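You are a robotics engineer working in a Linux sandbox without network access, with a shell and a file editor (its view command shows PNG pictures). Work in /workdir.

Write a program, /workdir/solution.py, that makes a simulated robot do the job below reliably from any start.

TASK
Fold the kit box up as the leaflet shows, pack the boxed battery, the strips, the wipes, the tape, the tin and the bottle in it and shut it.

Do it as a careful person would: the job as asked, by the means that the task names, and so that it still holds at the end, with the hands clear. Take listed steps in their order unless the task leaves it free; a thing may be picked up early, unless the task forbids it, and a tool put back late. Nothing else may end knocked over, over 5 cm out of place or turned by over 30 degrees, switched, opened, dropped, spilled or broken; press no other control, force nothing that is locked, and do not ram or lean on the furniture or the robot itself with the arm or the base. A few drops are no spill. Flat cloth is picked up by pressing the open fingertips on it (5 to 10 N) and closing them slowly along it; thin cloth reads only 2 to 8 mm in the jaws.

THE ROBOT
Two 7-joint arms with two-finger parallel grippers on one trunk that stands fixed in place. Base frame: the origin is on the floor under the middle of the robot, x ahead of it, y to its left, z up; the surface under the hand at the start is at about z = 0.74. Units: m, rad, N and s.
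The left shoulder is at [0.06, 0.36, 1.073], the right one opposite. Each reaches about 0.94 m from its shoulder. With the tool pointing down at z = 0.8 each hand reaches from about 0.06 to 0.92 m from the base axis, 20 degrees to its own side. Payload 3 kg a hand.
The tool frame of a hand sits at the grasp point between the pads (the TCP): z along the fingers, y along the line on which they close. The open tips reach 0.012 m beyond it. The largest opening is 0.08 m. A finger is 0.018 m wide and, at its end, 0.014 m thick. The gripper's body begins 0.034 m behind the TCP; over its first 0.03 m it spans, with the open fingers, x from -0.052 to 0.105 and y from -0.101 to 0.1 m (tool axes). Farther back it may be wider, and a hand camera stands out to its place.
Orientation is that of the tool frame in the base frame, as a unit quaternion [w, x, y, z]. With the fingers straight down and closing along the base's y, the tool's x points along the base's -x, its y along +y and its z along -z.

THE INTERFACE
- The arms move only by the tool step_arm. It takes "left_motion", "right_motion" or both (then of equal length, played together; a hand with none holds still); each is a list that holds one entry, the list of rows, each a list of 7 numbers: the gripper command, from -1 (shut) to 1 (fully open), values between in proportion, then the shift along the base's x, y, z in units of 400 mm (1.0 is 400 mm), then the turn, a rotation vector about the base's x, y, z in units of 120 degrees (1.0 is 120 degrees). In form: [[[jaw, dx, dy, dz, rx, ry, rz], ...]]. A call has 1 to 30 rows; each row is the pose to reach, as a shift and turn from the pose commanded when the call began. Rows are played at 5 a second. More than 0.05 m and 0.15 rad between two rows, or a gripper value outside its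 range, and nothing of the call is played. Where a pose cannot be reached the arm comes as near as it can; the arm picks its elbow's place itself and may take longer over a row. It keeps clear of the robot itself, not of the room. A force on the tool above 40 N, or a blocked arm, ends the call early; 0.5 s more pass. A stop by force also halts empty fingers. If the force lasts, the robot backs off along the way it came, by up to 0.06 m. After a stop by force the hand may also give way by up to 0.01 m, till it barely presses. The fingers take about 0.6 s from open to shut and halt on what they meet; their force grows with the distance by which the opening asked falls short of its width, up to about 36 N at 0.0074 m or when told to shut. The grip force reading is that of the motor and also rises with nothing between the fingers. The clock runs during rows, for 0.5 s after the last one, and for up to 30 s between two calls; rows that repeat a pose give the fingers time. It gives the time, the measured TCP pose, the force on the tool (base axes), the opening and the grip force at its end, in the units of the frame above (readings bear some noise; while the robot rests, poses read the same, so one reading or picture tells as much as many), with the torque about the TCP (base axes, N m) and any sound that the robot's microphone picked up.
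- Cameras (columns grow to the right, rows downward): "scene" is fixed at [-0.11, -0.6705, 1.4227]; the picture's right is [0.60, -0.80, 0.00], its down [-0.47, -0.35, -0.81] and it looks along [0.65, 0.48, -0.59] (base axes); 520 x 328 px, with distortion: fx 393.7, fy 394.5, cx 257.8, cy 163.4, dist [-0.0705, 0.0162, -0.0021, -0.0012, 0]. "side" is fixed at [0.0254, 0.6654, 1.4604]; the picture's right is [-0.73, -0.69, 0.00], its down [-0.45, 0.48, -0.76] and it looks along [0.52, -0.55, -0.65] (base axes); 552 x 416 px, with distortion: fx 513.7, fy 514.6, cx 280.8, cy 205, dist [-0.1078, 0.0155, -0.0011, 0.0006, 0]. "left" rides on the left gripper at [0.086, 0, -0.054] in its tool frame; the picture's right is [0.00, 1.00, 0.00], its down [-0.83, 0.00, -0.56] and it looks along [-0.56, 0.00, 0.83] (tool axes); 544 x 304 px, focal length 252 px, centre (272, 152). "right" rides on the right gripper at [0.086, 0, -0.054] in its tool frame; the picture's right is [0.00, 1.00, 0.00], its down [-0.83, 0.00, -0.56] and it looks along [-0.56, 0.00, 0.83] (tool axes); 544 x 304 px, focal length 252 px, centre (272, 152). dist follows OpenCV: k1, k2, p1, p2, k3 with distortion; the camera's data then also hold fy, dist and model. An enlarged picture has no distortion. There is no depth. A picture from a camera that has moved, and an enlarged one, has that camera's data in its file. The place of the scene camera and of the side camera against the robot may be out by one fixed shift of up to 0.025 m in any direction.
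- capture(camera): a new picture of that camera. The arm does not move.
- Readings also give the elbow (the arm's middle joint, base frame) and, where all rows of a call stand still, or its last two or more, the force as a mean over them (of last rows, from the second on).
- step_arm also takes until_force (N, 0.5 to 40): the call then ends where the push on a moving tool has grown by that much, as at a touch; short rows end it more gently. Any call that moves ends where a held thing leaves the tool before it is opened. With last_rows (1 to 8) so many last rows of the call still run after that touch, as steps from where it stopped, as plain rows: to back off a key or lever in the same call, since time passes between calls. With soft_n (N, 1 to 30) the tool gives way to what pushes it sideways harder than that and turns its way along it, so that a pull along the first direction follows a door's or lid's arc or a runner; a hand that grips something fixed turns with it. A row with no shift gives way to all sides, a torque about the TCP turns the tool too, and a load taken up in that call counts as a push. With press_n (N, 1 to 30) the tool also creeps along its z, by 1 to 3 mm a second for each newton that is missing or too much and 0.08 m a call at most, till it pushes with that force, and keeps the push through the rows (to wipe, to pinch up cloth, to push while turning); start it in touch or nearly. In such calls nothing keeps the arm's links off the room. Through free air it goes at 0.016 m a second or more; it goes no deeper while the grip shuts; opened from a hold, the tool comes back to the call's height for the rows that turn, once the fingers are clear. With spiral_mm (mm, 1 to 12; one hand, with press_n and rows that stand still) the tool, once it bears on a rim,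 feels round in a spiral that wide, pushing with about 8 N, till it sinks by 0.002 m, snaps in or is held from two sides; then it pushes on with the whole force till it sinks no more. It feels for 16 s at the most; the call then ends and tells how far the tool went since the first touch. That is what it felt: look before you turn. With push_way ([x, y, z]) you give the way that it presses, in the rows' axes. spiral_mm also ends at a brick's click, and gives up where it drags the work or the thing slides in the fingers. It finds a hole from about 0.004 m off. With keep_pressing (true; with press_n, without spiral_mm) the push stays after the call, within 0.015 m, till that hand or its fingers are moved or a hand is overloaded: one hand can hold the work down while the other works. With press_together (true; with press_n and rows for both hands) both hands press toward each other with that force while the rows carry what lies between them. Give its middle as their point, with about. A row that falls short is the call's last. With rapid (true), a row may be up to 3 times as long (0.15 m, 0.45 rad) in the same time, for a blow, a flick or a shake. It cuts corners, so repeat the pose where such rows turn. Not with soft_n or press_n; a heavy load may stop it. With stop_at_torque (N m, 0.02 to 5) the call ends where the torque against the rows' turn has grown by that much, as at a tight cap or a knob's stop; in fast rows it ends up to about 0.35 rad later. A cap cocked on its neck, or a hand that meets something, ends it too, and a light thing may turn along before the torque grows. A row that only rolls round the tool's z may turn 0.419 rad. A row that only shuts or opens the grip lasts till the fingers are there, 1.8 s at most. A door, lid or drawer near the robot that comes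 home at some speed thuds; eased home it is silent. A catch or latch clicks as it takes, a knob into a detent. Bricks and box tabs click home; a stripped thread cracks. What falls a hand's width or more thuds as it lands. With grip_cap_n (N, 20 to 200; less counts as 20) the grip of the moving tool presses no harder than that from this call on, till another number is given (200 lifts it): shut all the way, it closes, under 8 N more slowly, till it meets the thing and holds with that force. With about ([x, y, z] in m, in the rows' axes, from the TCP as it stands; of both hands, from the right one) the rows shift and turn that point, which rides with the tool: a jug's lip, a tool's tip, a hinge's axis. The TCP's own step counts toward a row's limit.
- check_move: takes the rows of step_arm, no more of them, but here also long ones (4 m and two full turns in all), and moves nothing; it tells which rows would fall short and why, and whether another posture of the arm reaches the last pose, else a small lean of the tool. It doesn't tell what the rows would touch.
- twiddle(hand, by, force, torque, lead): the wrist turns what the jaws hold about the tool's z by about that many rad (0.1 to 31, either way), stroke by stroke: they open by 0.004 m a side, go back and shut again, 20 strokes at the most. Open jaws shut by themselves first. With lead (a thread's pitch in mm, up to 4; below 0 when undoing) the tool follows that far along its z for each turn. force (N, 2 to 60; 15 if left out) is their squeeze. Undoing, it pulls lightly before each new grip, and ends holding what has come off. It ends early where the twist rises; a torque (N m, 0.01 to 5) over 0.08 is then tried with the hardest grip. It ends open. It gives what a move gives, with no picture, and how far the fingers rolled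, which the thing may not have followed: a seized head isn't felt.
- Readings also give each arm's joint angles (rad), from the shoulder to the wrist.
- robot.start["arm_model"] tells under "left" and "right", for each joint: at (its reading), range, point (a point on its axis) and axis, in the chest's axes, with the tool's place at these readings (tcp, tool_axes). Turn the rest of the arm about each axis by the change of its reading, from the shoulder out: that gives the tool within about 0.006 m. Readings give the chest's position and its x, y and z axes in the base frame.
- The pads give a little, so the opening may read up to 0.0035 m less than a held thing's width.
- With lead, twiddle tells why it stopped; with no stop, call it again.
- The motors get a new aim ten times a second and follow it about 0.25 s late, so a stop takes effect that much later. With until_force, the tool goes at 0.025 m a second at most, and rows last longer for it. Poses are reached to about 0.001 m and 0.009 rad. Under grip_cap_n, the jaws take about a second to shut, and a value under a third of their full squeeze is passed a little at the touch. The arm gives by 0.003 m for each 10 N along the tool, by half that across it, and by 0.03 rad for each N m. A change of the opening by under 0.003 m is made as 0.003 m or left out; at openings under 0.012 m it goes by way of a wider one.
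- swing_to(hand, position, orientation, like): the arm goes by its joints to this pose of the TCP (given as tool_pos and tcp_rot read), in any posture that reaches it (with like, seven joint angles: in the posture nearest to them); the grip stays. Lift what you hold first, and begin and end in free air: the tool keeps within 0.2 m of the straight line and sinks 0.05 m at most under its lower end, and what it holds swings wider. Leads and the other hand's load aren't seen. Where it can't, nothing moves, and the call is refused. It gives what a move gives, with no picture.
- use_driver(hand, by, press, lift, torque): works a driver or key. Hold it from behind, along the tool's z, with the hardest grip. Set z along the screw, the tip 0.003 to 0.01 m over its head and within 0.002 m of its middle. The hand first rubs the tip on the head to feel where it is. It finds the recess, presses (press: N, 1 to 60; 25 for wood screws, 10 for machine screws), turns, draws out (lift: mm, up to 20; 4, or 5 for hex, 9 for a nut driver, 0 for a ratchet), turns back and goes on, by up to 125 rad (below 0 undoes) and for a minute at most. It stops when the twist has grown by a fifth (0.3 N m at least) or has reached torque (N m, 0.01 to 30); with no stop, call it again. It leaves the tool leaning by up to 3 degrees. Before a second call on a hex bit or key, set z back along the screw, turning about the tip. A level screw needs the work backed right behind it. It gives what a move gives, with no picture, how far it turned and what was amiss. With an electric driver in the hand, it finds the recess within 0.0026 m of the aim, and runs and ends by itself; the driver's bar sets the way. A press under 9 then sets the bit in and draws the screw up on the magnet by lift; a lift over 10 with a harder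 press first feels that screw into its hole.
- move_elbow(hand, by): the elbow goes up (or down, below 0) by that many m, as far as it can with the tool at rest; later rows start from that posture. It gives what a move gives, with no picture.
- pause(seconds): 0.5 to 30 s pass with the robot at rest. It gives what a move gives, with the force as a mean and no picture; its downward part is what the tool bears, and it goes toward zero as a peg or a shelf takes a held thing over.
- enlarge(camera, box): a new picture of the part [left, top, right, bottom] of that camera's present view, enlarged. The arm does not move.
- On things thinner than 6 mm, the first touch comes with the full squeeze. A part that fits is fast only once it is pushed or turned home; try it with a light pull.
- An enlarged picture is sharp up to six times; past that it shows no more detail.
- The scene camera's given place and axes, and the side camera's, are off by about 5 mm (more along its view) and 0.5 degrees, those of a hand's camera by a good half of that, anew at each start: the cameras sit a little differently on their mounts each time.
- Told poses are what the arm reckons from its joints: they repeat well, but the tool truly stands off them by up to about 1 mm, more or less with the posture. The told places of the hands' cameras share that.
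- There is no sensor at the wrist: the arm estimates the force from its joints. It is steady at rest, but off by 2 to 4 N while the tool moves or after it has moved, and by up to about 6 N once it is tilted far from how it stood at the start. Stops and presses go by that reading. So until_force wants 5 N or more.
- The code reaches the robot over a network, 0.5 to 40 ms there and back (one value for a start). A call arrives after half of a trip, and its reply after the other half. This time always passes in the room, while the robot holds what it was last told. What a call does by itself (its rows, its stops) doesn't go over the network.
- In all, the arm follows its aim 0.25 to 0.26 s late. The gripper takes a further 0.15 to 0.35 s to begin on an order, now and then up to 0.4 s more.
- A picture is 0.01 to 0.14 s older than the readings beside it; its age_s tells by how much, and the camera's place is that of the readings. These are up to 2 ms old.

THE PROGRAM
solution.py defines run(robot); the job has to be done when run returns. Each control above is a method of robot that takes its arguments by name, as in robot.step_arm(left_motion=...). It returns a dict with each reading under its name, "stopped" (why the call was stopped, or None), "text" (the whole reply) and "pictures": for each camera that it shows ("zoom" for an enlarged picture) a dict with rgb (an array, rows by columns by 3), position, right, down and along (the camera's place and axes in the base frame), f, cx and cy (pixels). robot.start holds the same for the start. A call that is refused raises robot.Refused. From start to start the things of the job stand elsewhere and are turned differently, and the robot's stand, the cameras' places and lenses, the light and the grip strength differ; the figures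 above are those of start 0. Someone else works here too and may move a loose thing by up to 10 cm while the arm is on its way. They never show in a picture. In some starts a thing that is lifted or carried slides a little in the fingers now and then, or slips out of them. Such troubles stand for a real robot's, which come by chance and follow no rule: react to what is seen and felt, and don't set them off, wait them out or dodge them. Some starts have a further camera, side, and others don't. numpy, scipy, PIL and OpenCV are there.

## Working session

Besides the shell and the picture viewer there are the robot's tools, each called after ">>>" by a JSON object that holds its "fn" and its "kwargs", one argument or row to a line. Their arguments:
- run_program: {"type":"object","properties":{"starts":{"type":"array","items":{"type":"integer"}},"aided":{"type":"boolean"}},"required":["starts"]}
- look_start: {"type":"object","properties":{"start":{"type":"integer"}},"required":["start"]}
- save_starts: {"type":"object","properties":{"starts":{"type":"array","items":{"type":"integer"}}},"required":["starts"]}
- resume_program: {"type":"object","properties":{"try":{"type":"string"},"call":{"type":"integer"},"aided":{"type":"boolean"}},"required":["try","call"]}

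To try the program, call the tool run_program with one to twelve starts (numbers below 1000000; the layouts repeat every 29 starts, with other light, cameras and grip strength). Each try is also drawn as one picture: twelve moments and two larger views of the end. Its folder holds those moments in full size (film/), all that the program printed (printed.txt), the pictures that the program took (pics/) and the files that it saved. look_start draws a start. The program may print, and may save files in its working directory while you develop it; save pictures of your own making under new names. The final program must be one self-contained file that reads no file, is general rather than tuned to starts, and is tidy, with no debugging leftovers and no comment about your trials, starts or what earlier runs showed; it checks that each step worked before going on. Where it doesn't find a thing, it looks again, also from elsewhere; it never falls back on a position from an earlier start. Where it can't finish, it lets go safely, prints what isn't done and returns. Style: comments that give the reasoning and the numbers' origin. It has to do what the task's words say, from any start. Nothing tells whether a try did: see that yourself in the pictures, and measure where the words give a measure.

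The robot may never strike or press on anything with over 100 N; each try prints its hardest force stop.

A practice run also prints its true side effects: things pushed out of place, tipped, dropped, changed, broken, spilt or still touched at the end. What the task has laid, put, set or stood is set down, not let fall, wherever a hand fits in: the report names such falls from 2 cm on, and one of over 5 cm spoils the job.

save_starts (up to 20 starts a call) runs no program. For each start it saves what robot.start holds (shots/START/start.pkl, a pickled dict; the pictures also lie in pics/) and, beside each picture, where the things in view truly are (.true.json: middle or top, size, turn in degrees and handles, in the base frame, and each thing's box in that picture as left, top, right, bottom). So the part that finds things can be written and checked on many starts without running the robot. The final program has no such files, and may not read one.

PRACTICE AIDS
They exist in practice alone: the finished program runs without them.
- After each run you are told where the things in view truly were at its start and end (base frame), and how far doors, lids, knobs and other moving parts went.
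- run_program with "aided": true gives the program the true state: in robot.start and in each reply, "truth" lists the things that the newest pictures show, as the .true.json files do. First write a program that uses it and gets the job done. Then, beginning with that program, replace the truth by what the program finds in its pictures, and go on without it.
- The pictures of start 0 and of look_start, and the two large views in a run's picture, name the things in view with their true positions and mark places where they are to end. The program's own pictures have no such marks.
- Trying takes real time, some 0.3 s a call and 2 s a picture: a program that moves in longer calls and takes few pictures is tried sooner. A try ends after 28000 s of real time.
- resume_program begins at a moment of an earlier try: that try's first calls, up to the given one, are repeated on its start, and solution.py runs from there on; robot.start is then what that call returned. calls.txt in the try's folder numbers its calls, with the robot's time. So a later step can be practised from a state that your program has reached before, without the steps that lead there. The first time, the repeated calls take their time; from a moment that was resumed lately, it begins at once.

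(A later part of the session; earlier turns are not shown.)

>>> {"fn": "run_program", "kwargs": {
  "starts": [58,61,62,80],
  "aided": true
}}

```text
start 58: the program ran to its end; ended at 48 s after 33 calls; force stops 0; side effects: kitbox is still touched; picture: runs/051_start58/film.png
truly, at the start (base frame, m): kit box middle [0.446, -0.032, 0.741], turned -158.0 degrees; boxed battery middle [0.569, 0.376, 0.748], turned -137.0 degrees; kit box inside top [0.446, -0.034, 0.743], turned -158.0 degrees; strips middle [0.537, -0.457, 0.748], turned -13.0 degrees; wipes middle [0.529, 0.225, 0.749], turned -56.0 degrees; tape middle [0.355, -0.427, 0.75], turned -60.0 degrees; tin middle [0.647, 0.205, 0.749], turned 153.0 degrees; bottle middle [0.628, -0.455, 0.749], turned -126.0 degrees; kit box lid flap middle [0.569, -0.336, 0.741], turned to 0.0 degrees (shut 90.0, open 0.0); kit box lid middle [0.53, -0.239, 0.741], turned to 0.0 degrees (shut 90.0, open 0.0); kit box right lid wing middle [0.418, -0.288, 0.741], turned to 0.0 degrees (shut 90.0, open 0.0); kit box left lid wing middle [0.643, -0.196, 0.741], turned to 0.0 degrees (shut 90.0, open 0.0); kit box back wall middle [0.489, -0.138, 0.741], turned to -0.0 degrees (shut 90.0, open 0.0); kit box left front ear middle [0.524, 0.124, 0.741], turned to -0.0 degrees (shut 90.0, open 0.0); kit box right back ear middle [0.367, -0.187, 0.741], turned to 0.0 degrees (shut 90.0, open 0.0); kit box left side middle [0.568, 0.017, 0.741], turned to 0.0 degrees (shut 90.0, open 0.0)
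truly, at the end (base frame, m): kit box middle [0.451, -0.031, 0.741], turned -159.0 degrees; boxed battery middle [0.569, 0.376, 0.748], turned -137.0 degrees; kit box inside top [0.451, -0.032, 0.743], turned -159.0 degrees; strips middle [0.537, -0.457, 0.748], turned -13.0 degrees; wipes middle [0.529, 0.225, 0.749], turned -56.0 degrees; tape middle [0.355, -0.427, 0.75], turned -60.0 degrees; tin middle [0.647, 0.205, 0.749], turned 153.0 degrees; bottle middle [0.628, -0.455, 0.749], turned -126.0 degrees; kit box back wall middle [0.491, -0.137, 0.741], turned to 0.1 degrees (shut 90.0, open 0.0); kit box right front ear middle [0.287, 0.03, 0.742], turned to 0.0 degrees (shut 90.0, open 0.0); kit box right side middle [0.328, -0.078, 0.742], turned to 0.1 degrees (shut 90.0, open 0.0); kit box left back ear middle [0.614, -0.09, 0.742], turned to 0.1 degrees (shut 90.0, open 0.0); kit box left side middle [0.574, 0.016, 0.742], turned to 0.1 degrees (shut 90.0, open 0.0); kit box front wall middle [0.41, 0.076, 0.742], turned to -0.0 degrees (shut 90.0, open 0.0); kit box right back ear middle [0.368, -0.184, 0.742], turned to 0.1 degrees (shut 90.0, open 0.0); kit box wall top middle [0.4, 0.103, 0.742], turned to -0.0 degrees (shut 90.0, open 0.0)
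truly, parts that move: kit box lid flap turns from 90 (shut) to 0 (open) degrees: 0 at the start, 0 to 0 on the way, 0 at the end; kit box lid turns from 90 (shut) to 0 (open) degrees: 0 at the start, -0.1 to 0 on the way, -0.1 at the end; kit box right lid wing turns from 90 (shut) to 0 (open) degrees: 0 at the start, 0 to 0 on the way, 0 at the end; kit box left lid wing turns from 90 (shut) to 0 (open) degrees: 0 at the start, 0 to 0 on the way, 0 at the end; kit box back wall turns from 90 (shut) to 0 (open) degrees: -0 at the start, -0 to 0.1 on the way, 0.1 at the end; kit box left front ear turns from 90 (shut) to 0 (open) degrees: -0 at the start, -0 to -0 on the way, -0 at the end; kit box right back ear turns from 90 (shut) to 0 (open) degrees: 0 at the start, 0 to 0.1 on the way, 0.1 at the end; kit box left side turns from 90 (shut) to 0 (open) degrees: 0 at the start, 0 to 0.1 on the way, 0.1 at the end

start 61: the program ran to its end; ended at 46 s after 33 calls; force stops 0; side effects: kitbox is still touched; picture: runs/051_start61/film.png
truly, at the start (base frame, m): kit box middle [0.602, 0.13, 0.741], turned 147.0 degrees; boxed battery middle [0.601, 0.416, 0.748], turned -96.0 degrees; kit box inside top [0.601, 0.129, 0.743], turned 147.0 degrees; strips middle [0.735, -0.381, 0.748], turned 11.0 degrees; wipes middle [0.689, 0.503, 0.749], turned -4.0 degrees; tape middle [0.646, -0.268, 0.75], turned 79.0 degrees; tin middle [0.724, 0.371, 0.749], turned 97.0 degrees; bottle middle [0.787, -0.267, 0.749], turned -139.0 degrees; kit box left lid wing middle [0.582, -0.126, 0.741], turned to 0.0 degrees (shut 90.0, open 0.0); kit box lid flap middle [0.425, -0.146, 0.741], turned to 0.0 degrees (shut 90.0, open 0.0); kit box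 lid middle [0.482, -0.058, 0.741], turned to -0.0 degrees (shut 90.0, open 0.0); kit box right front ear middle [0.553, 0.298, 0.741], turned to -0.0 degrees (shut 90.0, open 0.0); kit box left back ear middle [0.651, -0.037, 0.741], turned to 0.0 degrees (shut 90.0, open 0.0); kit box right side middle [0.491, 0.201, 0.741], turned to 0.0 degrees (shut 90.0, open 0.0); kit box back wall middle [0.54, 0.034, 0.741], turned to -0.0 degrees (shut 90.0, open 0.0); kit box front wall middle [0.664, 0.226, 0.741], turned to -0.0 degrees (shut 90.0, open 0.0)
truly, at the end (base frame, m): kit box middle [0.605, 0.13, 0.741], turned 147.0 degrees; boxed battery middle [0.601, 0.416, 0.748], turned -96.0 degrees; kit box inside top [0.604, 0.128, 0.743], turned 147.0 degrees; strips middle [0.735, -0.381, 0.748], turned 11.0 degrees; wipes middle [0.689, 0.503, 0.749], turned -4.0 degrees; tape middle [0.646, -0.268, 0.75], turned 79.0 degrees; tin middle [0.724, 0.371, 0.749], turned 97.0 degrees; bottle middle [0.787, -0.267, 0.749], turned -139.0 degrees; kit box back wall middle [0.542, 0.034, 0.742], turned to 0.2 degrees (shut 90.0, open 0.0); kit box right front ear middle [0.558, 0.298, 0.742], turned to 0.0 degrees (shut 90.0, open 0.0); kit box right side middle [0.495, 0.202, 0.742], turned to 0.1 degrees (shut 90.0, open 0.0); kit box left back ear middle [0.652, -0.038, 0.742], turned to 0.1 degrees (shut 90.0, open 0.0); kit box left side middle [0.715, 0.057, 0.742], turned to 0.1 degrees (shut 90.0, open 0.0); kit box front wall middle [0.668, 0.225, 0.742], turned to -0.0 degrees (shut 90.0, open 0.0); kit box wall top middle [0.683, 0.249, 0.742], turned to -0.0 degrees (shut 90.0, open 0.0); kit box right back ear middle [0.433, 0.107, 0.742], turned to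 0.5 degrees (shut 90.0, open 0.0)
truly, parts that move: kit box left lid wing turns from 90 (shut) to 0 (open) degrees: 0 at the start, 0 to 0 on the way, 0 at the end; kit box lid flap turns from 90 (shut) to 0 (open) degrees: 0 at the start, 0 to 0 on the way, 0 at the end; kit box lid turns from 90 (shut) to 0 (open) degrees: -0 at the start, -0.1 to -0 on the way, -0.1 at the end; kit box right front ear turns from 90 (shut) to 0 (open) degrees: -0 at the start, -0 to -0 on the way, 0 at the end; kit box left back ear turns from 90 (shut) to 0 (open) degrees: 0 at the start, 0 to 0.1 on the way, 0.1 at the end; kit box right side turns from 90 (shut) to 0 (open) degrees: 0 at the start, 0 to 0.1 on the way, 0.1 at the end; kit box back wall turns from 90 (shut) to 0 (open) degrees: -0 at the start, -0 to 0.2 on the way, 0.2 at the end; kit box front wall turns from 90 (shut) to 0 (open) degrees: -0 at the start, -0 to -0 on the way, -0 at the end

start 62: the program ran to its end; ended at 78 s after 55 calls; force stops 0; side effects: kitbox is still touched; picture: runs/051_start62/film.png
truly, at the start (base frame, m): kit box middle [0.655, 0.051, 0.741], turned 31.0 degrees; boxed battery middle [0.612, 0.437, 0.748], turned -43.0 degrees; kit box inside top [0.654, 0.052, 0.743], turned 31.0 degrees; strips middle [0.799, -0.278, 0.748], turned -91.0 degrees; wipes middle [0.73, 0.357, 0.749], turned -114.0 degrees; tape middle [0.611, -0.301, 0.75], turned 176.0 degrees; tin middle [0.819, 0.348, 0.749], turned -170.0 degrees; bottle middle [0.569, -0.4, 0.749], turned 76.0 degrees; kit box left front ear middle [0.603, -0.116, 0.741], turned to -0.0 degrees (shut 90.0, open 0.0); kit box inner wall middle [0.744, -0.095, 0.741], turned to -0.0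 degrees (shut 90.0, open 0.0); kit box wall top middle [0.729, -0.071, 0.741], turned to -0.0 degrees (shut 90.0, open 0.0); kit box front wall middle [0.715, -0.047, 0.741], turned to -0.0 degrees (shut 90.0, open 0.0); kit box left side middle [0.543, -0.018, 0.741], turned to 0.0 degrees (shut 90.0, open 0.0); kit box right front ear middle [0.827, 0.021, 0.741], turned to -0.0 degrees (shut 90.0, open 0.0); kit box left back ear middle [0.483, 0.079, 0.741], turned to 0.0 degrees (shut 90.0, open 0.0); kit box back wall middle [0.595, 0.148, 0.741], turned to -0.0 degrees (shut 90.0, open 0.0)
truly, at the end (base frame, m): kit box middle [0.659, 0.052, 0.741], turned 33.0 degrees; boxed battery middle [0.6, 0.443, 0.748], turned -90.0 degrees; kit box inside top [0.658, 0.053, 0.743], turned 33.0 degrees; strips middle [0.799, -0.278, 0.748], turned -91.0 degrees; wipes middle [0.73, 0.357, 0.749], turned -114.0 degrees; tape middle [0.611, -0.301, 0.75], turned 176.0 degrees; tin middle [0.819, 0.348, 0.749], turned -170.0 degrees; bottle middle [0.569, -0.4, 0.749], turned 76.0 degrees; kit box back wall middle [0.598, 0.148, 0.741], turned to 0.1 degrees (shut 90.0, open 0.0); kit box left front ear middle [0.61, -0.116, 0.742], turned to 0.0 degrees (shut 90.0, open 0.0); kit box left side middle [0.548, -0.019, 0.741], turned to 0.1 degrees (shut 90.0, open 0.0); kit box right back ear middle [0.709, 0.218, 0.742], turned to 0.1 degrees (shut 90.0, open 0.0); kit box right side middle [0.77, 0.122, 0.742], turned to 0.1 degrees (shut 90.0, open 0.0); kit box front wall middle [0.72, -0.045, 0.742], turned to -0.0 degrees (shut 90.0, open 0.0); kit box left back ear middle [0.487, 0.077, 0.742], turned to 0.2 degrees (shut 90.0, open 0.0); kit box wall top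 middle [0.736, -0.069, 0.742], turned to -0.0 degrees (shut 90.0, open 0.0)
truly, parts that move: kit box left front ear turns from 90 (shut) to 0 (open) degrees: -0 at the start, -0 to -0 on the way, 0 at the end; kit box inner wall turns from 90 (shut) to 0 (open) degrees: -0 at the start, -0 to -0 on the way, -0 at the end; kit box wall top turns from 90 (shut) to 0 (open) degrees: -0 at the start, -0 to -0 on the way, -0 at the end; kit box front wall turns from 90 (shut) to 0 (open) degrees: -0 at the start, -0 to -0 on the way, -0 at the end; kit box left side turns from 90 (shut) to 0 (open) degrees: 0 at the start, 0 to 0.1 on the way, 0.1 at the end; kit box right front ear turns from 90 (shut) to 0 (open) degrees: -0 at the start, -0 to -0 on the way, -0 at the end; kit box left back ear turns from 90 (shut) to 0 (open) degrees: 0 at the start, 0 to 0.2 on the way, 0.2 at the end; kit box back wall turns from 90 (shut) to 0 (open) degrees: -0 at the start, -0 to 0.1 on the way, 0.1 at the end

start 80: the program ran to its end; ended at 69 s after 51 calls; force stops 0; side effects: kitbox is still touched; picture: runs/051_start80/film.png
truly, at the start (base frame, m): kit box middle [0.55, 0.13, 0.741], turned 142.0 degrees; boxed battery middle [0.643, 0.358, 0.748], turned -24.0 degrees; kit box inside top [0.549, 0.129, 0.743], turned 142.0 degrees; strips middle [0.551, -0.254, 0.748], turned -170.0 degrees; wipes middle [0.849, 0.234, 0.749], turned 141.0 degrees; tape middle [0.504, -0.382, 0.75], turned -46.0 degrees; tin middle [0.811, 0.398, 0.749], turned 88.0 degrees; bottle middle [0.473, -0.239, 0.749], turned -91.0 degrees; kit box left lid wing middle [0.506, -0.123, 0.741], turned to 0.0 degrees (shut 90.0, open 0.0); kit box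 right front ear middle [0.516, 0.302, 0.741], turned to 0.0 degrees (shut 90.0, open 0.0); kit box left back ear middle [0.584, -0.04, 0.741], turned to 0.0 degrees (shut 90.0, open 0.0); kit box right side middle [0.446, 0.211, 0.741], turned to 0.0 degrees (shut 90.0, open 0.0); kit box front wall middle [0.62, 0.221, 0.741], turned to -0.0 degrees (shut 90.0, open 0.0); kit box lid flap middle [0.348, -0.128, 0.741], turned to 0.0 degrees (shut 90.0, open 0.0); kit box wall top middle [0.637, 0.243, 0.741], turned to -0.0 degrees (shut 90.0, open 0.0); kit box lid middle [0.413, -0.046, 0.741], turned to 0.0 degrees (shut 90.0, open 0.0)
truly, at the end (base frame, m): kit box middle [0.552, 0.13, 0.741], turned 141.0 degrees; boxed battery middle [0.653, 0.389, 0.748], turned 0.0 degrees; kit box inside top [0.551, 0.128, 0.743], turned 141.0 degrees; strips middle [0.551, -0.254, 0.748], turned -170.0 degrees; wipes middle [0.849, 0.234, 0.749], turned 141.0 degrees; tape middle [0.504, -0.382, 0.75], turned -46.0 degrees; tin middle [0.811, 0.398, 0.749], turned 88.0 degrees; bottle middle [0.473, -0.239, 0.749], turned -91.0 degrees; kit box back wall middle [0.481, 0.041, 0.742], turned to 0.2 degrees (shut 90.0, open 0.0); kit box right front ear middle [0.521, 0.302, 0.742], turned to 0.0 degrees (shut 90.0, open 0.0); kit box right side middle [0.449, 0.212, 0.742], turned to 0.1 degrees (shut 90.0, open 0.0); kit box left back ear middle [0.584, -0.041, 0.742], turned to 0.1 degrees (shut 90.0, open 0.0); kit box left side middle [0.655, 0.048, 0.742], turned to 0.1 degrees (shut 90.0, open 0.0); kit box front wall middle [0.624, 0.219, 0.742], turned to -0.0 degrees (shut 90.0, open 0.0); kit box wall top middle [0.641, 0.241, 0.742], turned to -0.0 degrees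 (shut 90.0, open 0.0); kit box right back ear middle [0.379, 0.123, 0.742], turned to 0.2 degrees (shut 90.0, open 0.0)
truly, parts that move: kit box left lid wing turns from 90 (shut) to 0 (open) degrees: 0 at the start, 0 to 0 on the way, 0 at the end; kit box right front ear turns from 90 (shut) to 0 (open) degrees: 0 at the start, 0 to 0 on the way, 0 at the end; kit box left back ear turns from 90 (shut) to 0 (open) degrees: 0 at the start, 0 to 0.1 on the way, 0.1 at the end; kit box right side turns from 90 (shut) to 0 (open) degrees: 0 at the start, 0 to 0.1 on the way, 0.1 at the end; kit box front wall turns from 90 (shut) to 0 (open) degrees: -0 at the start, -0 to -0 on the way, -0 at the end; kit box lid flap turns from 90 (shut) to 0 (open) degrees: 0 at the start, 0 to 0 on the way, 0 at the end; kit box wall top turns from 90 (shut) to 0 (open) degrees: -0 at the start, -0 to -0 on the way, -0 at the end; kit box lid turns from 90 (shut) to 0 (open) degrees: 0 at the start, -0.1 to 0 on the way, -0.1 at the end
```

```bash
cd /workdir && for s in 58 61 62 80; do echo "=== $s"; cat runs/051_start$s/log.txt | tail -40; done
```

```text
=== 58
survey 0.9923195084485407 {'left': array([ 0.5714123 ,  1.54728673, -0.67494472, -0.21986034,  0.01032137,
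        0.45434326]), 'right': array([ 8.47037672e-01,  9.98013755e-01,  1.05809372e+01, -6.56020210e-03,
       -1.63298214e-02,  2.02732413e-01])}
edge [280.  -0.] leaflet [ 684. -112.  740.] clutter 236 {'battery': [569.0, 374.0], 'strips': [534.0, -457.0], 'wipes': [530.0, 227.0], 'tape': [355.0, -429.0], 'tin': [646.0, 206.0], 'bottle': [627.0, -456.0]}
==== near side #14 t=20
#17 inspect share 1.00 +-0.3 moved [-0.5, 0.5],-0.0 err [0.4, 1.8],-0.2 
plan [446. -34.] 202 [] 209.0
#20 check share 0.98 +-0.4 moved [-0.3, -0.1],0.2 err [0.1, 1.7],-0.0
#25 check share 1.00 +-0.5 moved [0.2, 0.4],-0.1 err [0.3, 2.1],-0.1
#30 down 3.5: t=38 l(171.0,-65.5,0.8) F(-0,1,1) op0.0 off(-0,-2,0d,tilt0) 
#32 preload: t=41 l(162.1,-66.1,1.3) F(11,-2,1) op0.0 r(-12.6,54.9,3.7) F(2,1,24) op0.0 off(-3,-2,0d,tilt0) 
   #33 left hand out of reach, approached as far as the arm can: row 23 (row 23: the arm would meet the robot's body; short by 0.0 m and 0.0 rad)
Traceback (most recent call last):
  File "solution.py", line 318, in harness
    try: body(job)
         ~~~~^^^^^
  File "solution.py", line 1585, in body
    j.step(name,fresh); j.done.append(name); fresh=True
    ~~~~~~^^^^^^^^^^^^
  File "solution.py", line 1572, in step
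    {'side': self.fold_side, 'ear': self.fold_ear, 'wing': self.fold_wing}[name.split()[-1]](name)
    ~~~~~~~~~~~~~~~~~~~~~~~~~~~~~~~~~~~~~~~~~~~~~~~~~~~~~~~~~~~~~~~~~~~~~~~~~~~~~~~~~~~~~~~~^^^^^^
  File "solution.py", line 1084, in fold_side
    self.fold_panel(name, self.F, self.B, (s * 106.5, -65), 50, 0, 140, 13)
    ~~~~~~~~~~~~~~~^^^^^^^^^^^^^^^^^^^^^^^^^^^^^^^^^^^^^^^^^^^^^^^^^^^^^^^^
  File "solution.py", line 1047, in fold_panel
    arms.press(hand, [rise(p, a, 0) for a in [*np.arange(1, 10, 1.25), *range(10, 33, 2)] + [32] * 4], push, way)
    ~~~~~~~~~~^^^^^^^^^^^^^^^^^^^^^^^^^^^^^^^^^^^^^^^^^^^^^^^^^^^^^^^^^^^^^^^^^^^^^^^^^^^^^^^^^^^^^^^^^^^^^^^^^^^
  File "solution.py", line 197, in press
    return self.move(hand, *poses, press_n=force, push_way=way, **options)
           ~~~~~~~~~^^^^^^^^^^^^^^^^^^^^^^^^^^^^^^^^^^^^^^^^^^^^^^^^^^^^^^
  File "solution.py", line 191, in move
    through = self.play({hand: self.route(hand, poses or [self.aim[hand]], opening, step, twist)}, **options)
  File "solution.py", line 184, in play
    raise Upset(why)
<run_path>.Upset: out of reach

=== 61
survey 0.9747320061255743 {'left': array([-1.15978037,  0.49649   ,  0.15919441,  0.08480032,  0.15337666,
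        0.09127949]), 'right': array([ 0.39854893,  1.28062503,  1.20404949,  0.14789757,  0.036006  ,
       -0.43886995])}
edge [430.  -0.] leaflet [869.  19. 740.] clutter 333 {'battery': [598.0, 415.0], 'strips': [735.0, -381.0], 'wipes': [685.0, 504.0], 'tape': [648.0, -266.0], 'tin': [720.0, 371.0], 'bottle': [785.0, -269.0]}
==== near side #14 t=19
#17 inspect share 1.00 +-0.3 moved [-1.2, -1.0],0.0 err [-0.3, -0.4],0.2 
plan [602. 130.] 148 [] 323.7
#20 check share 0.82 +-0.5 moved [0.4, 0.1],-0.0 err [0.2, -0.3],0.1
#25 check share 1.00 +-0.5 moved [0.3, 0.0],-0.1 err [0.4, -0.3],0.1
#30 down 3.3: t=38 l(170.8,-64.6,1.4) F(-0,-1,1) op0.0 
#32 preload: t=41 l(164.0,-65.3,1.3) F(13,-3,4) op0.0 r(-10.9,54.3,3.6) F(1,8,24) op0.0 
#33 lifted: t=46 l(118.2,-64.2,27.3) F(-0,0,1) op0.0 off(-3,-1,-1d,tilt0) 
Traceback (most recent call last):
  File "solution.py", line 318, in harness
    try: body(job)
         ~~~~^^^^^
  File "solution.py", line 1585, in body
    j.step(name,fresh); j.done.append(name); fresh=True
    ~~~~~~^^^^^^^^^^^^
  File "solution.py", line 1572, in step
    {'side': self.fold_side, 'ear': self.fold_ear, 'wing': self.fold_wing}[name.split()[-1]](name)
    ~~~~~~~~~~~~~~~~~~~~~~~~~~~~~~~~~~~~~~~~~~~~~~~~~~~~~~~~~~~~~~~~~~~~~~~~~~~~~~~~~~~~~~~~^^^^^^
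  File "solution.py", line 1084, in fold_side
    self.fold_panel(name, self.F, self.B, (s * 106.5, -65), 50, 0, 140, 13)
    ~~~~~~~~~~~~~~~^^^^^^^^^^^^^^^^^^^^^^^^^^^^^^^^^^^^^^^^^^^^^^^^^^^^^^^^
  File "solution.py", line 1052, in fold_panel
    raise Upset(f'the {name} did not come up')
<run_path>.Upset: the near side did not come up

=== 62
survey 1.0 {'left': array([-1.79385046, -0.18355822, -4.06307545, -0.10565911, -0.15903041,
       -0.1225078 ]), 'right': array([1.5136341 , 1.84918518, 3.3554231 , 0.28617252, 0.07844085,
       0.15126388])}
edge [480.  -0.] leaflet [912. 188. 740.] clutter 178 {'battery': [612.0, 436.0], 'strips': [803.0, -278.0], 'wipes': [733.0, 355.0], 'tape': [610.0, -302.0], 'tin': [817.0, 347.0], 'bottle': [570.0, -400.0]}
==== near side #15 t=22
#18 inspect share 1.00 +-0.3 moved [-0.4, 0.2],0.0 err [-0.7, -0.5],0.3 
plan [656.  51.] 32 ['battery'] 435.0
aside battery [600.         444.61568407 748.5       ] 90 0.8947932952027499
grasp battery [612. 436. 748.] 137 cost 0.4 left 137 70 True
  seen battery [(0.95, [-1.4, 1.0, 0.5], 0)] ([-165.0, 352.0, 8.0], 0)
#24 gripped: t=35 l(-164.5,353.5,7.0) F(-2,-2,2) op47.6 
in hand battery [(0.59, [0.0, 1.9, 0.0], -1)]
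#30 set: t=43 l(-158.6,364.6,7.1) F(-1,-3,-1) op47.6 
#37 inspect share 1.00 +-0.3 moved [-0.0, 0.2],-0.0 err [-0.7, -0.3],0.2 
plan [656.  51.] 32 [] 430.0
#40 check share 0.99 +-0.4 moved [-0.0, 0.3],0.1 err [-0.7, 0.0],0.3
#45 check share 0.99 +-0.5 moved [-0.3, -0.1],0.1 err [-1.1, -0.0],0.3
#52 down 4.5: t=70 r(171.1,-64.5,2.1) F(1,-0,0) op0.0 
#54 preload: t=73 r(164.9,-65.5,1.6) F(14,-5,5) op0.0 l(-11.1,54.1,4.1) F(1,4,24) op0.0 
#55 lifted: t=78 r(129.5,-64.6,28.4) F(0,-1,0) op0.0 off(-3,-1,1d,tilt0) 
Traceback (most recent call last):
  File "solution.py", line 318, in harness
    try: body(job)
         ~~~~^^^^^
  File "solution.py", line 1585, in body
    j.step(name,fresh); j.done.append(name); fresh=True
    ~~~~~~^^^^^^^^^^^^
  File "solution.py", line 1572, in step
    {'side': self.fold_side, 'ear': self.fold_ear, 'wing': self.fold_wing}[name.split()[-1]](name)
    ~~~~~~~~~~~~~~~~~~~~~~~~~~~~~~~~~~~~~~~~~~~~~~~~~~~~~~~~~~~~~~~~~~~~~~~~~~~~~~~~~~~~~~~~^^^^^^
  File "solution.py", line 1084, in fold_side
    self.fold_panel(name, self.F, self.B, (s * 106.5, -65), 50, 0, 140, 13)
    ~~~~~~~~~~~~~~~^^^^^^^^^^^^^^^^^^^^^^^^^^^^^^^^^^^^^^^^^^^^^^^^^^^^^^^^
  File "solution.py", line 1052, in fold_panel
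    raise Upset(f'the {name} did not come up')
<run_path>.Upset: the near side did not come up

=== 80
survey 0.991583779648049 {'left': array([ 0.07722984,  3.54958527, -0.66056607, -0.19514293,  0.10141768,
        0.08207239]), 'right': array([ 1.66552249,  1.65347069, -1.78106063,  0.12649458, -0.14540122,
       -0.29350769])}
edge [382.  -0.] leaflet [791. -66. 740.] clutter 361 {'battery': [642.0, 359.0], 'strips': [553.0, -256.0], 'wipes': [849.0, 234.0], 'tape': [508.0, -381.0], 'tin': [807.0, 397.0], 'bottle': [473.0, -239.0]}
==== near side #14 t=19
#17 inspect share 0.99 +-0.4 moved [-0.3, -0.4],-0.0 err [0.7, -1.0],0.1 near side=2/0
plan [550. 131.] 142 ['battery'] 227.8
aside battery [652.         388.89224806 748.5       ] 0 0.32232415420255445
grasp battery [642. 358. 748.] 155 cost 1.6 left 155 70 True
  seen battery [(0.84, [-1.4, 0.4, 0.5], 0)] ([65.0, -236.0, 8.0], 0)
#23 gripped: t=32 l(66.3,-235.5,7.4) F(-1,0,1) op47.5 
in hand battery [(0.63, [0.3, -1.2, 0.0], -1)]
#29 set: t=39 l(76.8,-266.6,7.6) F(-0,-0,1) op47.5 
#35 inspect share 1.00 +-0.4 moved [0.0, -0.1],-0.0 err [0.8, -1.0],0.1 
plan [550. 131.] 142 [] 222.9
#38 check share 0.67 +-0.5 moved [-0.4, 0.6],0.7 err [0.4, -0.4],0.8
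#43 check share 1.00 +-0.5 moved [1.7, 1.3],-0.8 err [2.0, 0.9],0.0
#48 down 3.1: t=60 l(170.8,-64.5,1.0) F(-0,0,1) op0.0 off(-2,-1,-0d,tilt0) 
#50 preload: t=64 l(163.1,-64.9,0.1) F(13,-1,4) op0.0 r(-12.6,52.9,3.9) F(2,5,24) op0.0 off(-2,-1,-0d,tilt0) 
#51 lifted: t=69 l(118.4,-64.6,27.4) F(0,1,0) op0.0 off(-4,-2,-1d,tilt0) 
Traceback (most recent call last):
  File "solution.py", line 318, in harness
    try: body(job)
         ~~~~^^^^^
  File "solution.py", line 1585, in body
    j.step(name,fresh); j.done.append(name); fresh=True
    ~~~~~~^^^^^^^^^^^^
  File "solution.py", line 1572, in step
    {'side': self.fold_side, 'ear': self.fold_ear, 'wing': self.fold_wing}[name.split()[-1]](name)
    ~~~~~~~~~~~~~~~~~~~~~~~~~~~~~~~~~~~~~~~~~~~~~~~~~~~~~~~~~~~~~~~~~~~~~~~~~~~~~~~~~~~~~~~~^^^^^^
  File "solution.py", line 1084, in fold_side
    self.fold_panel(name, self.F, self.B, (s * 106.5, -65), 50, 0, 140, 13)
    ~~~~~~~~~~~~~~~^^^^^^^^^^^^^^^^^^^^^^^^^^^^^^^^^^^^^^^^^^^^^^^^^^^^^^^^
  File "solution.py", line 1052, in fold_panel
    raise Upset(f'the {name} did not come up')
<run_path>.Upset: the near side did not come up
```

```bash
cd /workdir && cat dev/core.py
```

```text
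import collections
import itertools
import re

import cv2
import numpy as np
from scipy.spatial.transform import Rotation

DEG = np.pi / 180
UP = np.array([0.0, 0.0, 1.0])
TIP = np.array([0.0, 0.0, 12.0])
TABLE = 740.0
CARD = 3.0
HANDS = ('left', 'right')
SHOULDERS = {'left': np.array([60.0, 360.0]), 'right': np.array([60.0, -360.0])}


class Upset(Exception):
    """Something is not as expected: the hands let go, look again and repeat the step."""


# ---------------------------------------------------------------- geometry

def sin(a):
    return np.sin(a * DEG)


def cos(a):
    return np.cos(a * DEG)


def wrap(a, period=360):
    return (a + period / 2) % period - period / 2


def heading(a):
    return np.array([cos(a), sin(a), 0.0])


def bearing(way):
    return np.arctan2(way[1], way[0]) / DEG


def turn(axis, degrees):
    return cv2.Rodrigues(np.array(axis, float) * degrees * DEG)[0]


def attitude(camera, lean=0.0, toward=0.0):
    """Fingers down, the camera side facing `camera`; the hand's top then leans `toward` (headings, degrees)."""
    x = heading(camera)
    return turn(heading(toward + 90), lean) @ np.column_stack([x, np.cross(-UP, x), -UP])


def block(xs, ys, zs):
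    return np.array(list(itertools.product(xs, ys, zs)), float)


class Frame:
    """The box's own axes: u toward the robot, v toward the lid, w up from the table."""

    def __init__(self, x, y, yaw, mirror=False):
        self.origin, self.yaw, self.mirror = np.array([x, y, TABLE]), yaw, mirror
        self.axes = turn(UP, yaw) @ np.diag([-1.0 if mirror else 1.0, 1, 1])
        self.flip = np.diag([1, -1.0 if mirror else 1.0, 1])

    def point(self, p):
        return self.origin + np.array(p, float) @ self.axes.T

    def local(self, p):
        return (np.array(p, float) - self.origin) @ self.axes

    def way(self, d):
        return [float(a) for a in self.axes @ np.array(d, float)]

    def pose(self, p, R, part=TIP):
        """The TCP pose that puts the tool's point `part` at p."""
        return self.point(np.array(p, float) - R @ np.array(part, float)), self.axes @ R @ self.flip

    def unpose(self, pose, part=TIP):
        R = self.axes.T @ pose[1] @ self.flip
        return self.local(pose[0]) + R @ np.array(part, float), R


# ---------------------------------------------------------------- the hands

def hand_blocks(opening):
    """The hand as blocks (x range, y range, lowest z) in tool axes: fingers, their roots, body, plug box, camera, wrist."""
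    gap = opening / 2
    fingers = [(-9, 9, *sorted((s * gap, s * (gap + thick))), z) for s in (1, -1) for thick, z in ((14, 12), (27, -14))]
    return np.array(fingers + [(-31, 31, -101, 101, -34), (-54, -30, -16, 16, -47), (30, 105, -16, 16, -50), (-55, 55, -55, 55, -115)])


def hand_corners(p, R):
    """Points on the lower edges of the hand whose fingertips are at p."""
    corners = [block((x0, x1), np.linspace(y0, y1, 2 + int((y1 - y0) / 60)), (z,)) for x0, x1, y0, y1, z in hand_blocks(0)]
    return (np.vstack(corners) - TIP) @ R.T + p


def gap_to(points, pose, blocks):
    """How far the points stay from the blocks, which go on upward because the hand comes from above."""
    q = ((points - pose[0]) @ pose[1])[:, None]
    x0, x1, y0, y1, z = blocks.T
    return np.maximum.reduce([x0 - q[..., 0], q[..., 0] - x1, y0 - q[..., 1], q[..., 1] - y1, q[..., 2] - z]).min(initial=500)


def tool_pose(reading, hand):
    w, x, y, z = reading[hand + '_tcp_rot']
    return np.array(reading[hand + '_tool_pos']) * 1000, Rotation.from_quat([x, y, z, w]).as_matrix()


def robot_parts(reading):
    """Convex bodies around the fingers, hands and wrists, to be left out of the pictures."""
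    parts = []
    for hand in HANDS:
        (p, R), gap = tool_pose(reading, hand), reading[hand + '_opening'] * 500
        own = [np.vstack([block((-9, 9), (s * gap, s * (gap + 14)), (low,)), block((-9, 9), (s * gap, s * (gap + thick)), (high,))])
               for s in (1, -1) for low, high, thick in ((12, -9, 14), (-6, -36, 27))]
        own += [block((-54, 31), (-102, 102), (-36, -115)), block((-50, 50), (-50, 50), (-115, -260))]
        parts += [corners @ R.T + p for corners in own]
    return parts


class Arms:
    """Plays poses (base frame; position, rotation and perhaps an opening) and keeps track of what was commanded."""

    def __init__(self, robot):
        self.robot, self.last = robot, robot.start
        self.aim = {hand: self.pose(hand) for hand in HANDS}
        self.jaw = {hand: self.opening(hand) for hand in HANDS}
        self.unsure = set()

    def pose(self, hand):
        return tool_pose(self.last, hand)

    def opening(self, hand):
        return self.last[hand + '_opening'] * 1000

    def force(self, hand):
        return np.array(self.last[hand + '_wrist_force'], float)

    def heard(self, sound):
        return sum(line.count(sound) for line in self.last['text'].splitlines() if line.startswith('heard'))

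    def route(self, hand, poses, opening=None, step=40.0, twist=8.0):
        """Rows through the poses, at most `step` mm and `twist` degrees apart."""
        (p0, R0), rows, jaw = self.aim[hand], [], self.jaw[hand] if opening is None else opening
        for p, R, *more in poses:
            jaw = more[0] if more else jaw
            # The wrist can't swing its camera through straight ahead, so the roll always goes the other way round.
            roll = bearing(R[:, 0]) % 360 - bearing(R0[:, 0]) % 360
            tilt = Rotation.from_matrix(turn(UP, -roll) @ R @ R0.T).as_rotvec() / DEG
            n = int(max(1, np.ceil(np.linalg.norm(p - p0) / step), np.ceil(np.hypot(roll, np.linalg.norm(tilt)) / twist)))
            rows += [(p0 + (p - p0) * k, turn(UP, roll * k) @ turn(tilt, k) @ R0, jaw) for k in np.arange(1, n + 1) / n]
            p0, R0 = p, R
        return rows

    def play(self, routes, may_stop=False, carrying=False, **options):
        """Plays each hand's rows. A stop is an upset, unless it may stop: then the answer tells whether it got through."""
        n, done, slips = max(map(len, routes.values())), 0, 0
        routes = {hand: rows + rows[-1:] * (n - len(rows)) for hand, rows in routes.items()}
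        while done < n:
            end, motions = min(n, done + 30), {}
            for hand, rows in routes.items():
                p0, R0 = self.aim[hand]
                motions[hand] = np.array([[np.clip(jaw / 40 - 1, -1, 1), *(p - p0) / 400,
                                           *Rotation.from_matrix(R @ R0.T).as_rotvec() / (120 * DEG)] for p, R, jaw in rows[done:end]])
                end = min([end, *done + np.flatnonzero(abs(motions[hand][:, 1:]).max(1) > 0.99)])
            self.last = self.robot.step_arm(**{hand + '_motion': [rows[:end - done].tolist()] for hand, rows in motions.items()}, **options)
            why = self.last['stopped'] or ('out of reach' if 'out of reach' in self.last['text'] else None)
            for hand, rows in routes.items():
                p, R, self.jaw[hand] = rows[end - 1]
                if 'press_n' in options:
                    # The press has crept along its way; the aim lies 1 mm beyond the tool for each 4 N.
                    way = np.array(options['push_way'])
                    p = p + way * (way @ (self.pose(hand)[0] - p) - 0.25 * way @ self.force(hand))
                self.aim[hand] = self.pose(hand) if why else (p, R)
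                if why or 'press_n' in options:
                    self.unsure.add(hand)
            if why and 'left the tool' in why and not carrying and slips < 6:
                # A finger that slides off a panel it pushes reads like a lost load: go on from that row.
                row = re.search(r'row (\d+)', why)
                end, slips = done + (int(row.group(1)) - 1 if row else 0), slips + 1
            elif why and (why == 'out of reach' or not may_stop):
                raise Upset(why)
            elif why:
                return False
            done = end
        return True

    def move(self, hand, *poses, opening=None, step=40.0, twist=8.0, free=False, **options):
        through = self.play({hand: self.route(hand, poses or [self.aim[hand]], opening, step, twist)}, **options)
        if free and through:
            self.resync(hand)
        return through

    def press(self, hand, poses, force, way, **options):
        return self.move(hand, *poses, press_n=force, push_way=way, **options)

    def go(self, poses, **options):
        """Moves through free air with one hand or both, and stands still long enough for a sharp picture."""
        self.play({hand: self.route(hand, way + way[-1:] * 2) for hand, way in poses.items()}, **options)
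        for hand in poses:
            self.resync(hand)

    def resync(self, hand):
        """In free air the tool stands where it is commanded, which a press or a stop has left unknown."""
        if hand in self.unsure or np.linalg.norm(self.pose(hand)[0] - self.aim[hand][0]) > 1.5:
            self.aim[hand] = self.pose(hand)
            self.unsure.discard(hand)

    def pause(self, seconds):
        self.last = self.robot.pause(seconds=seconds)
```

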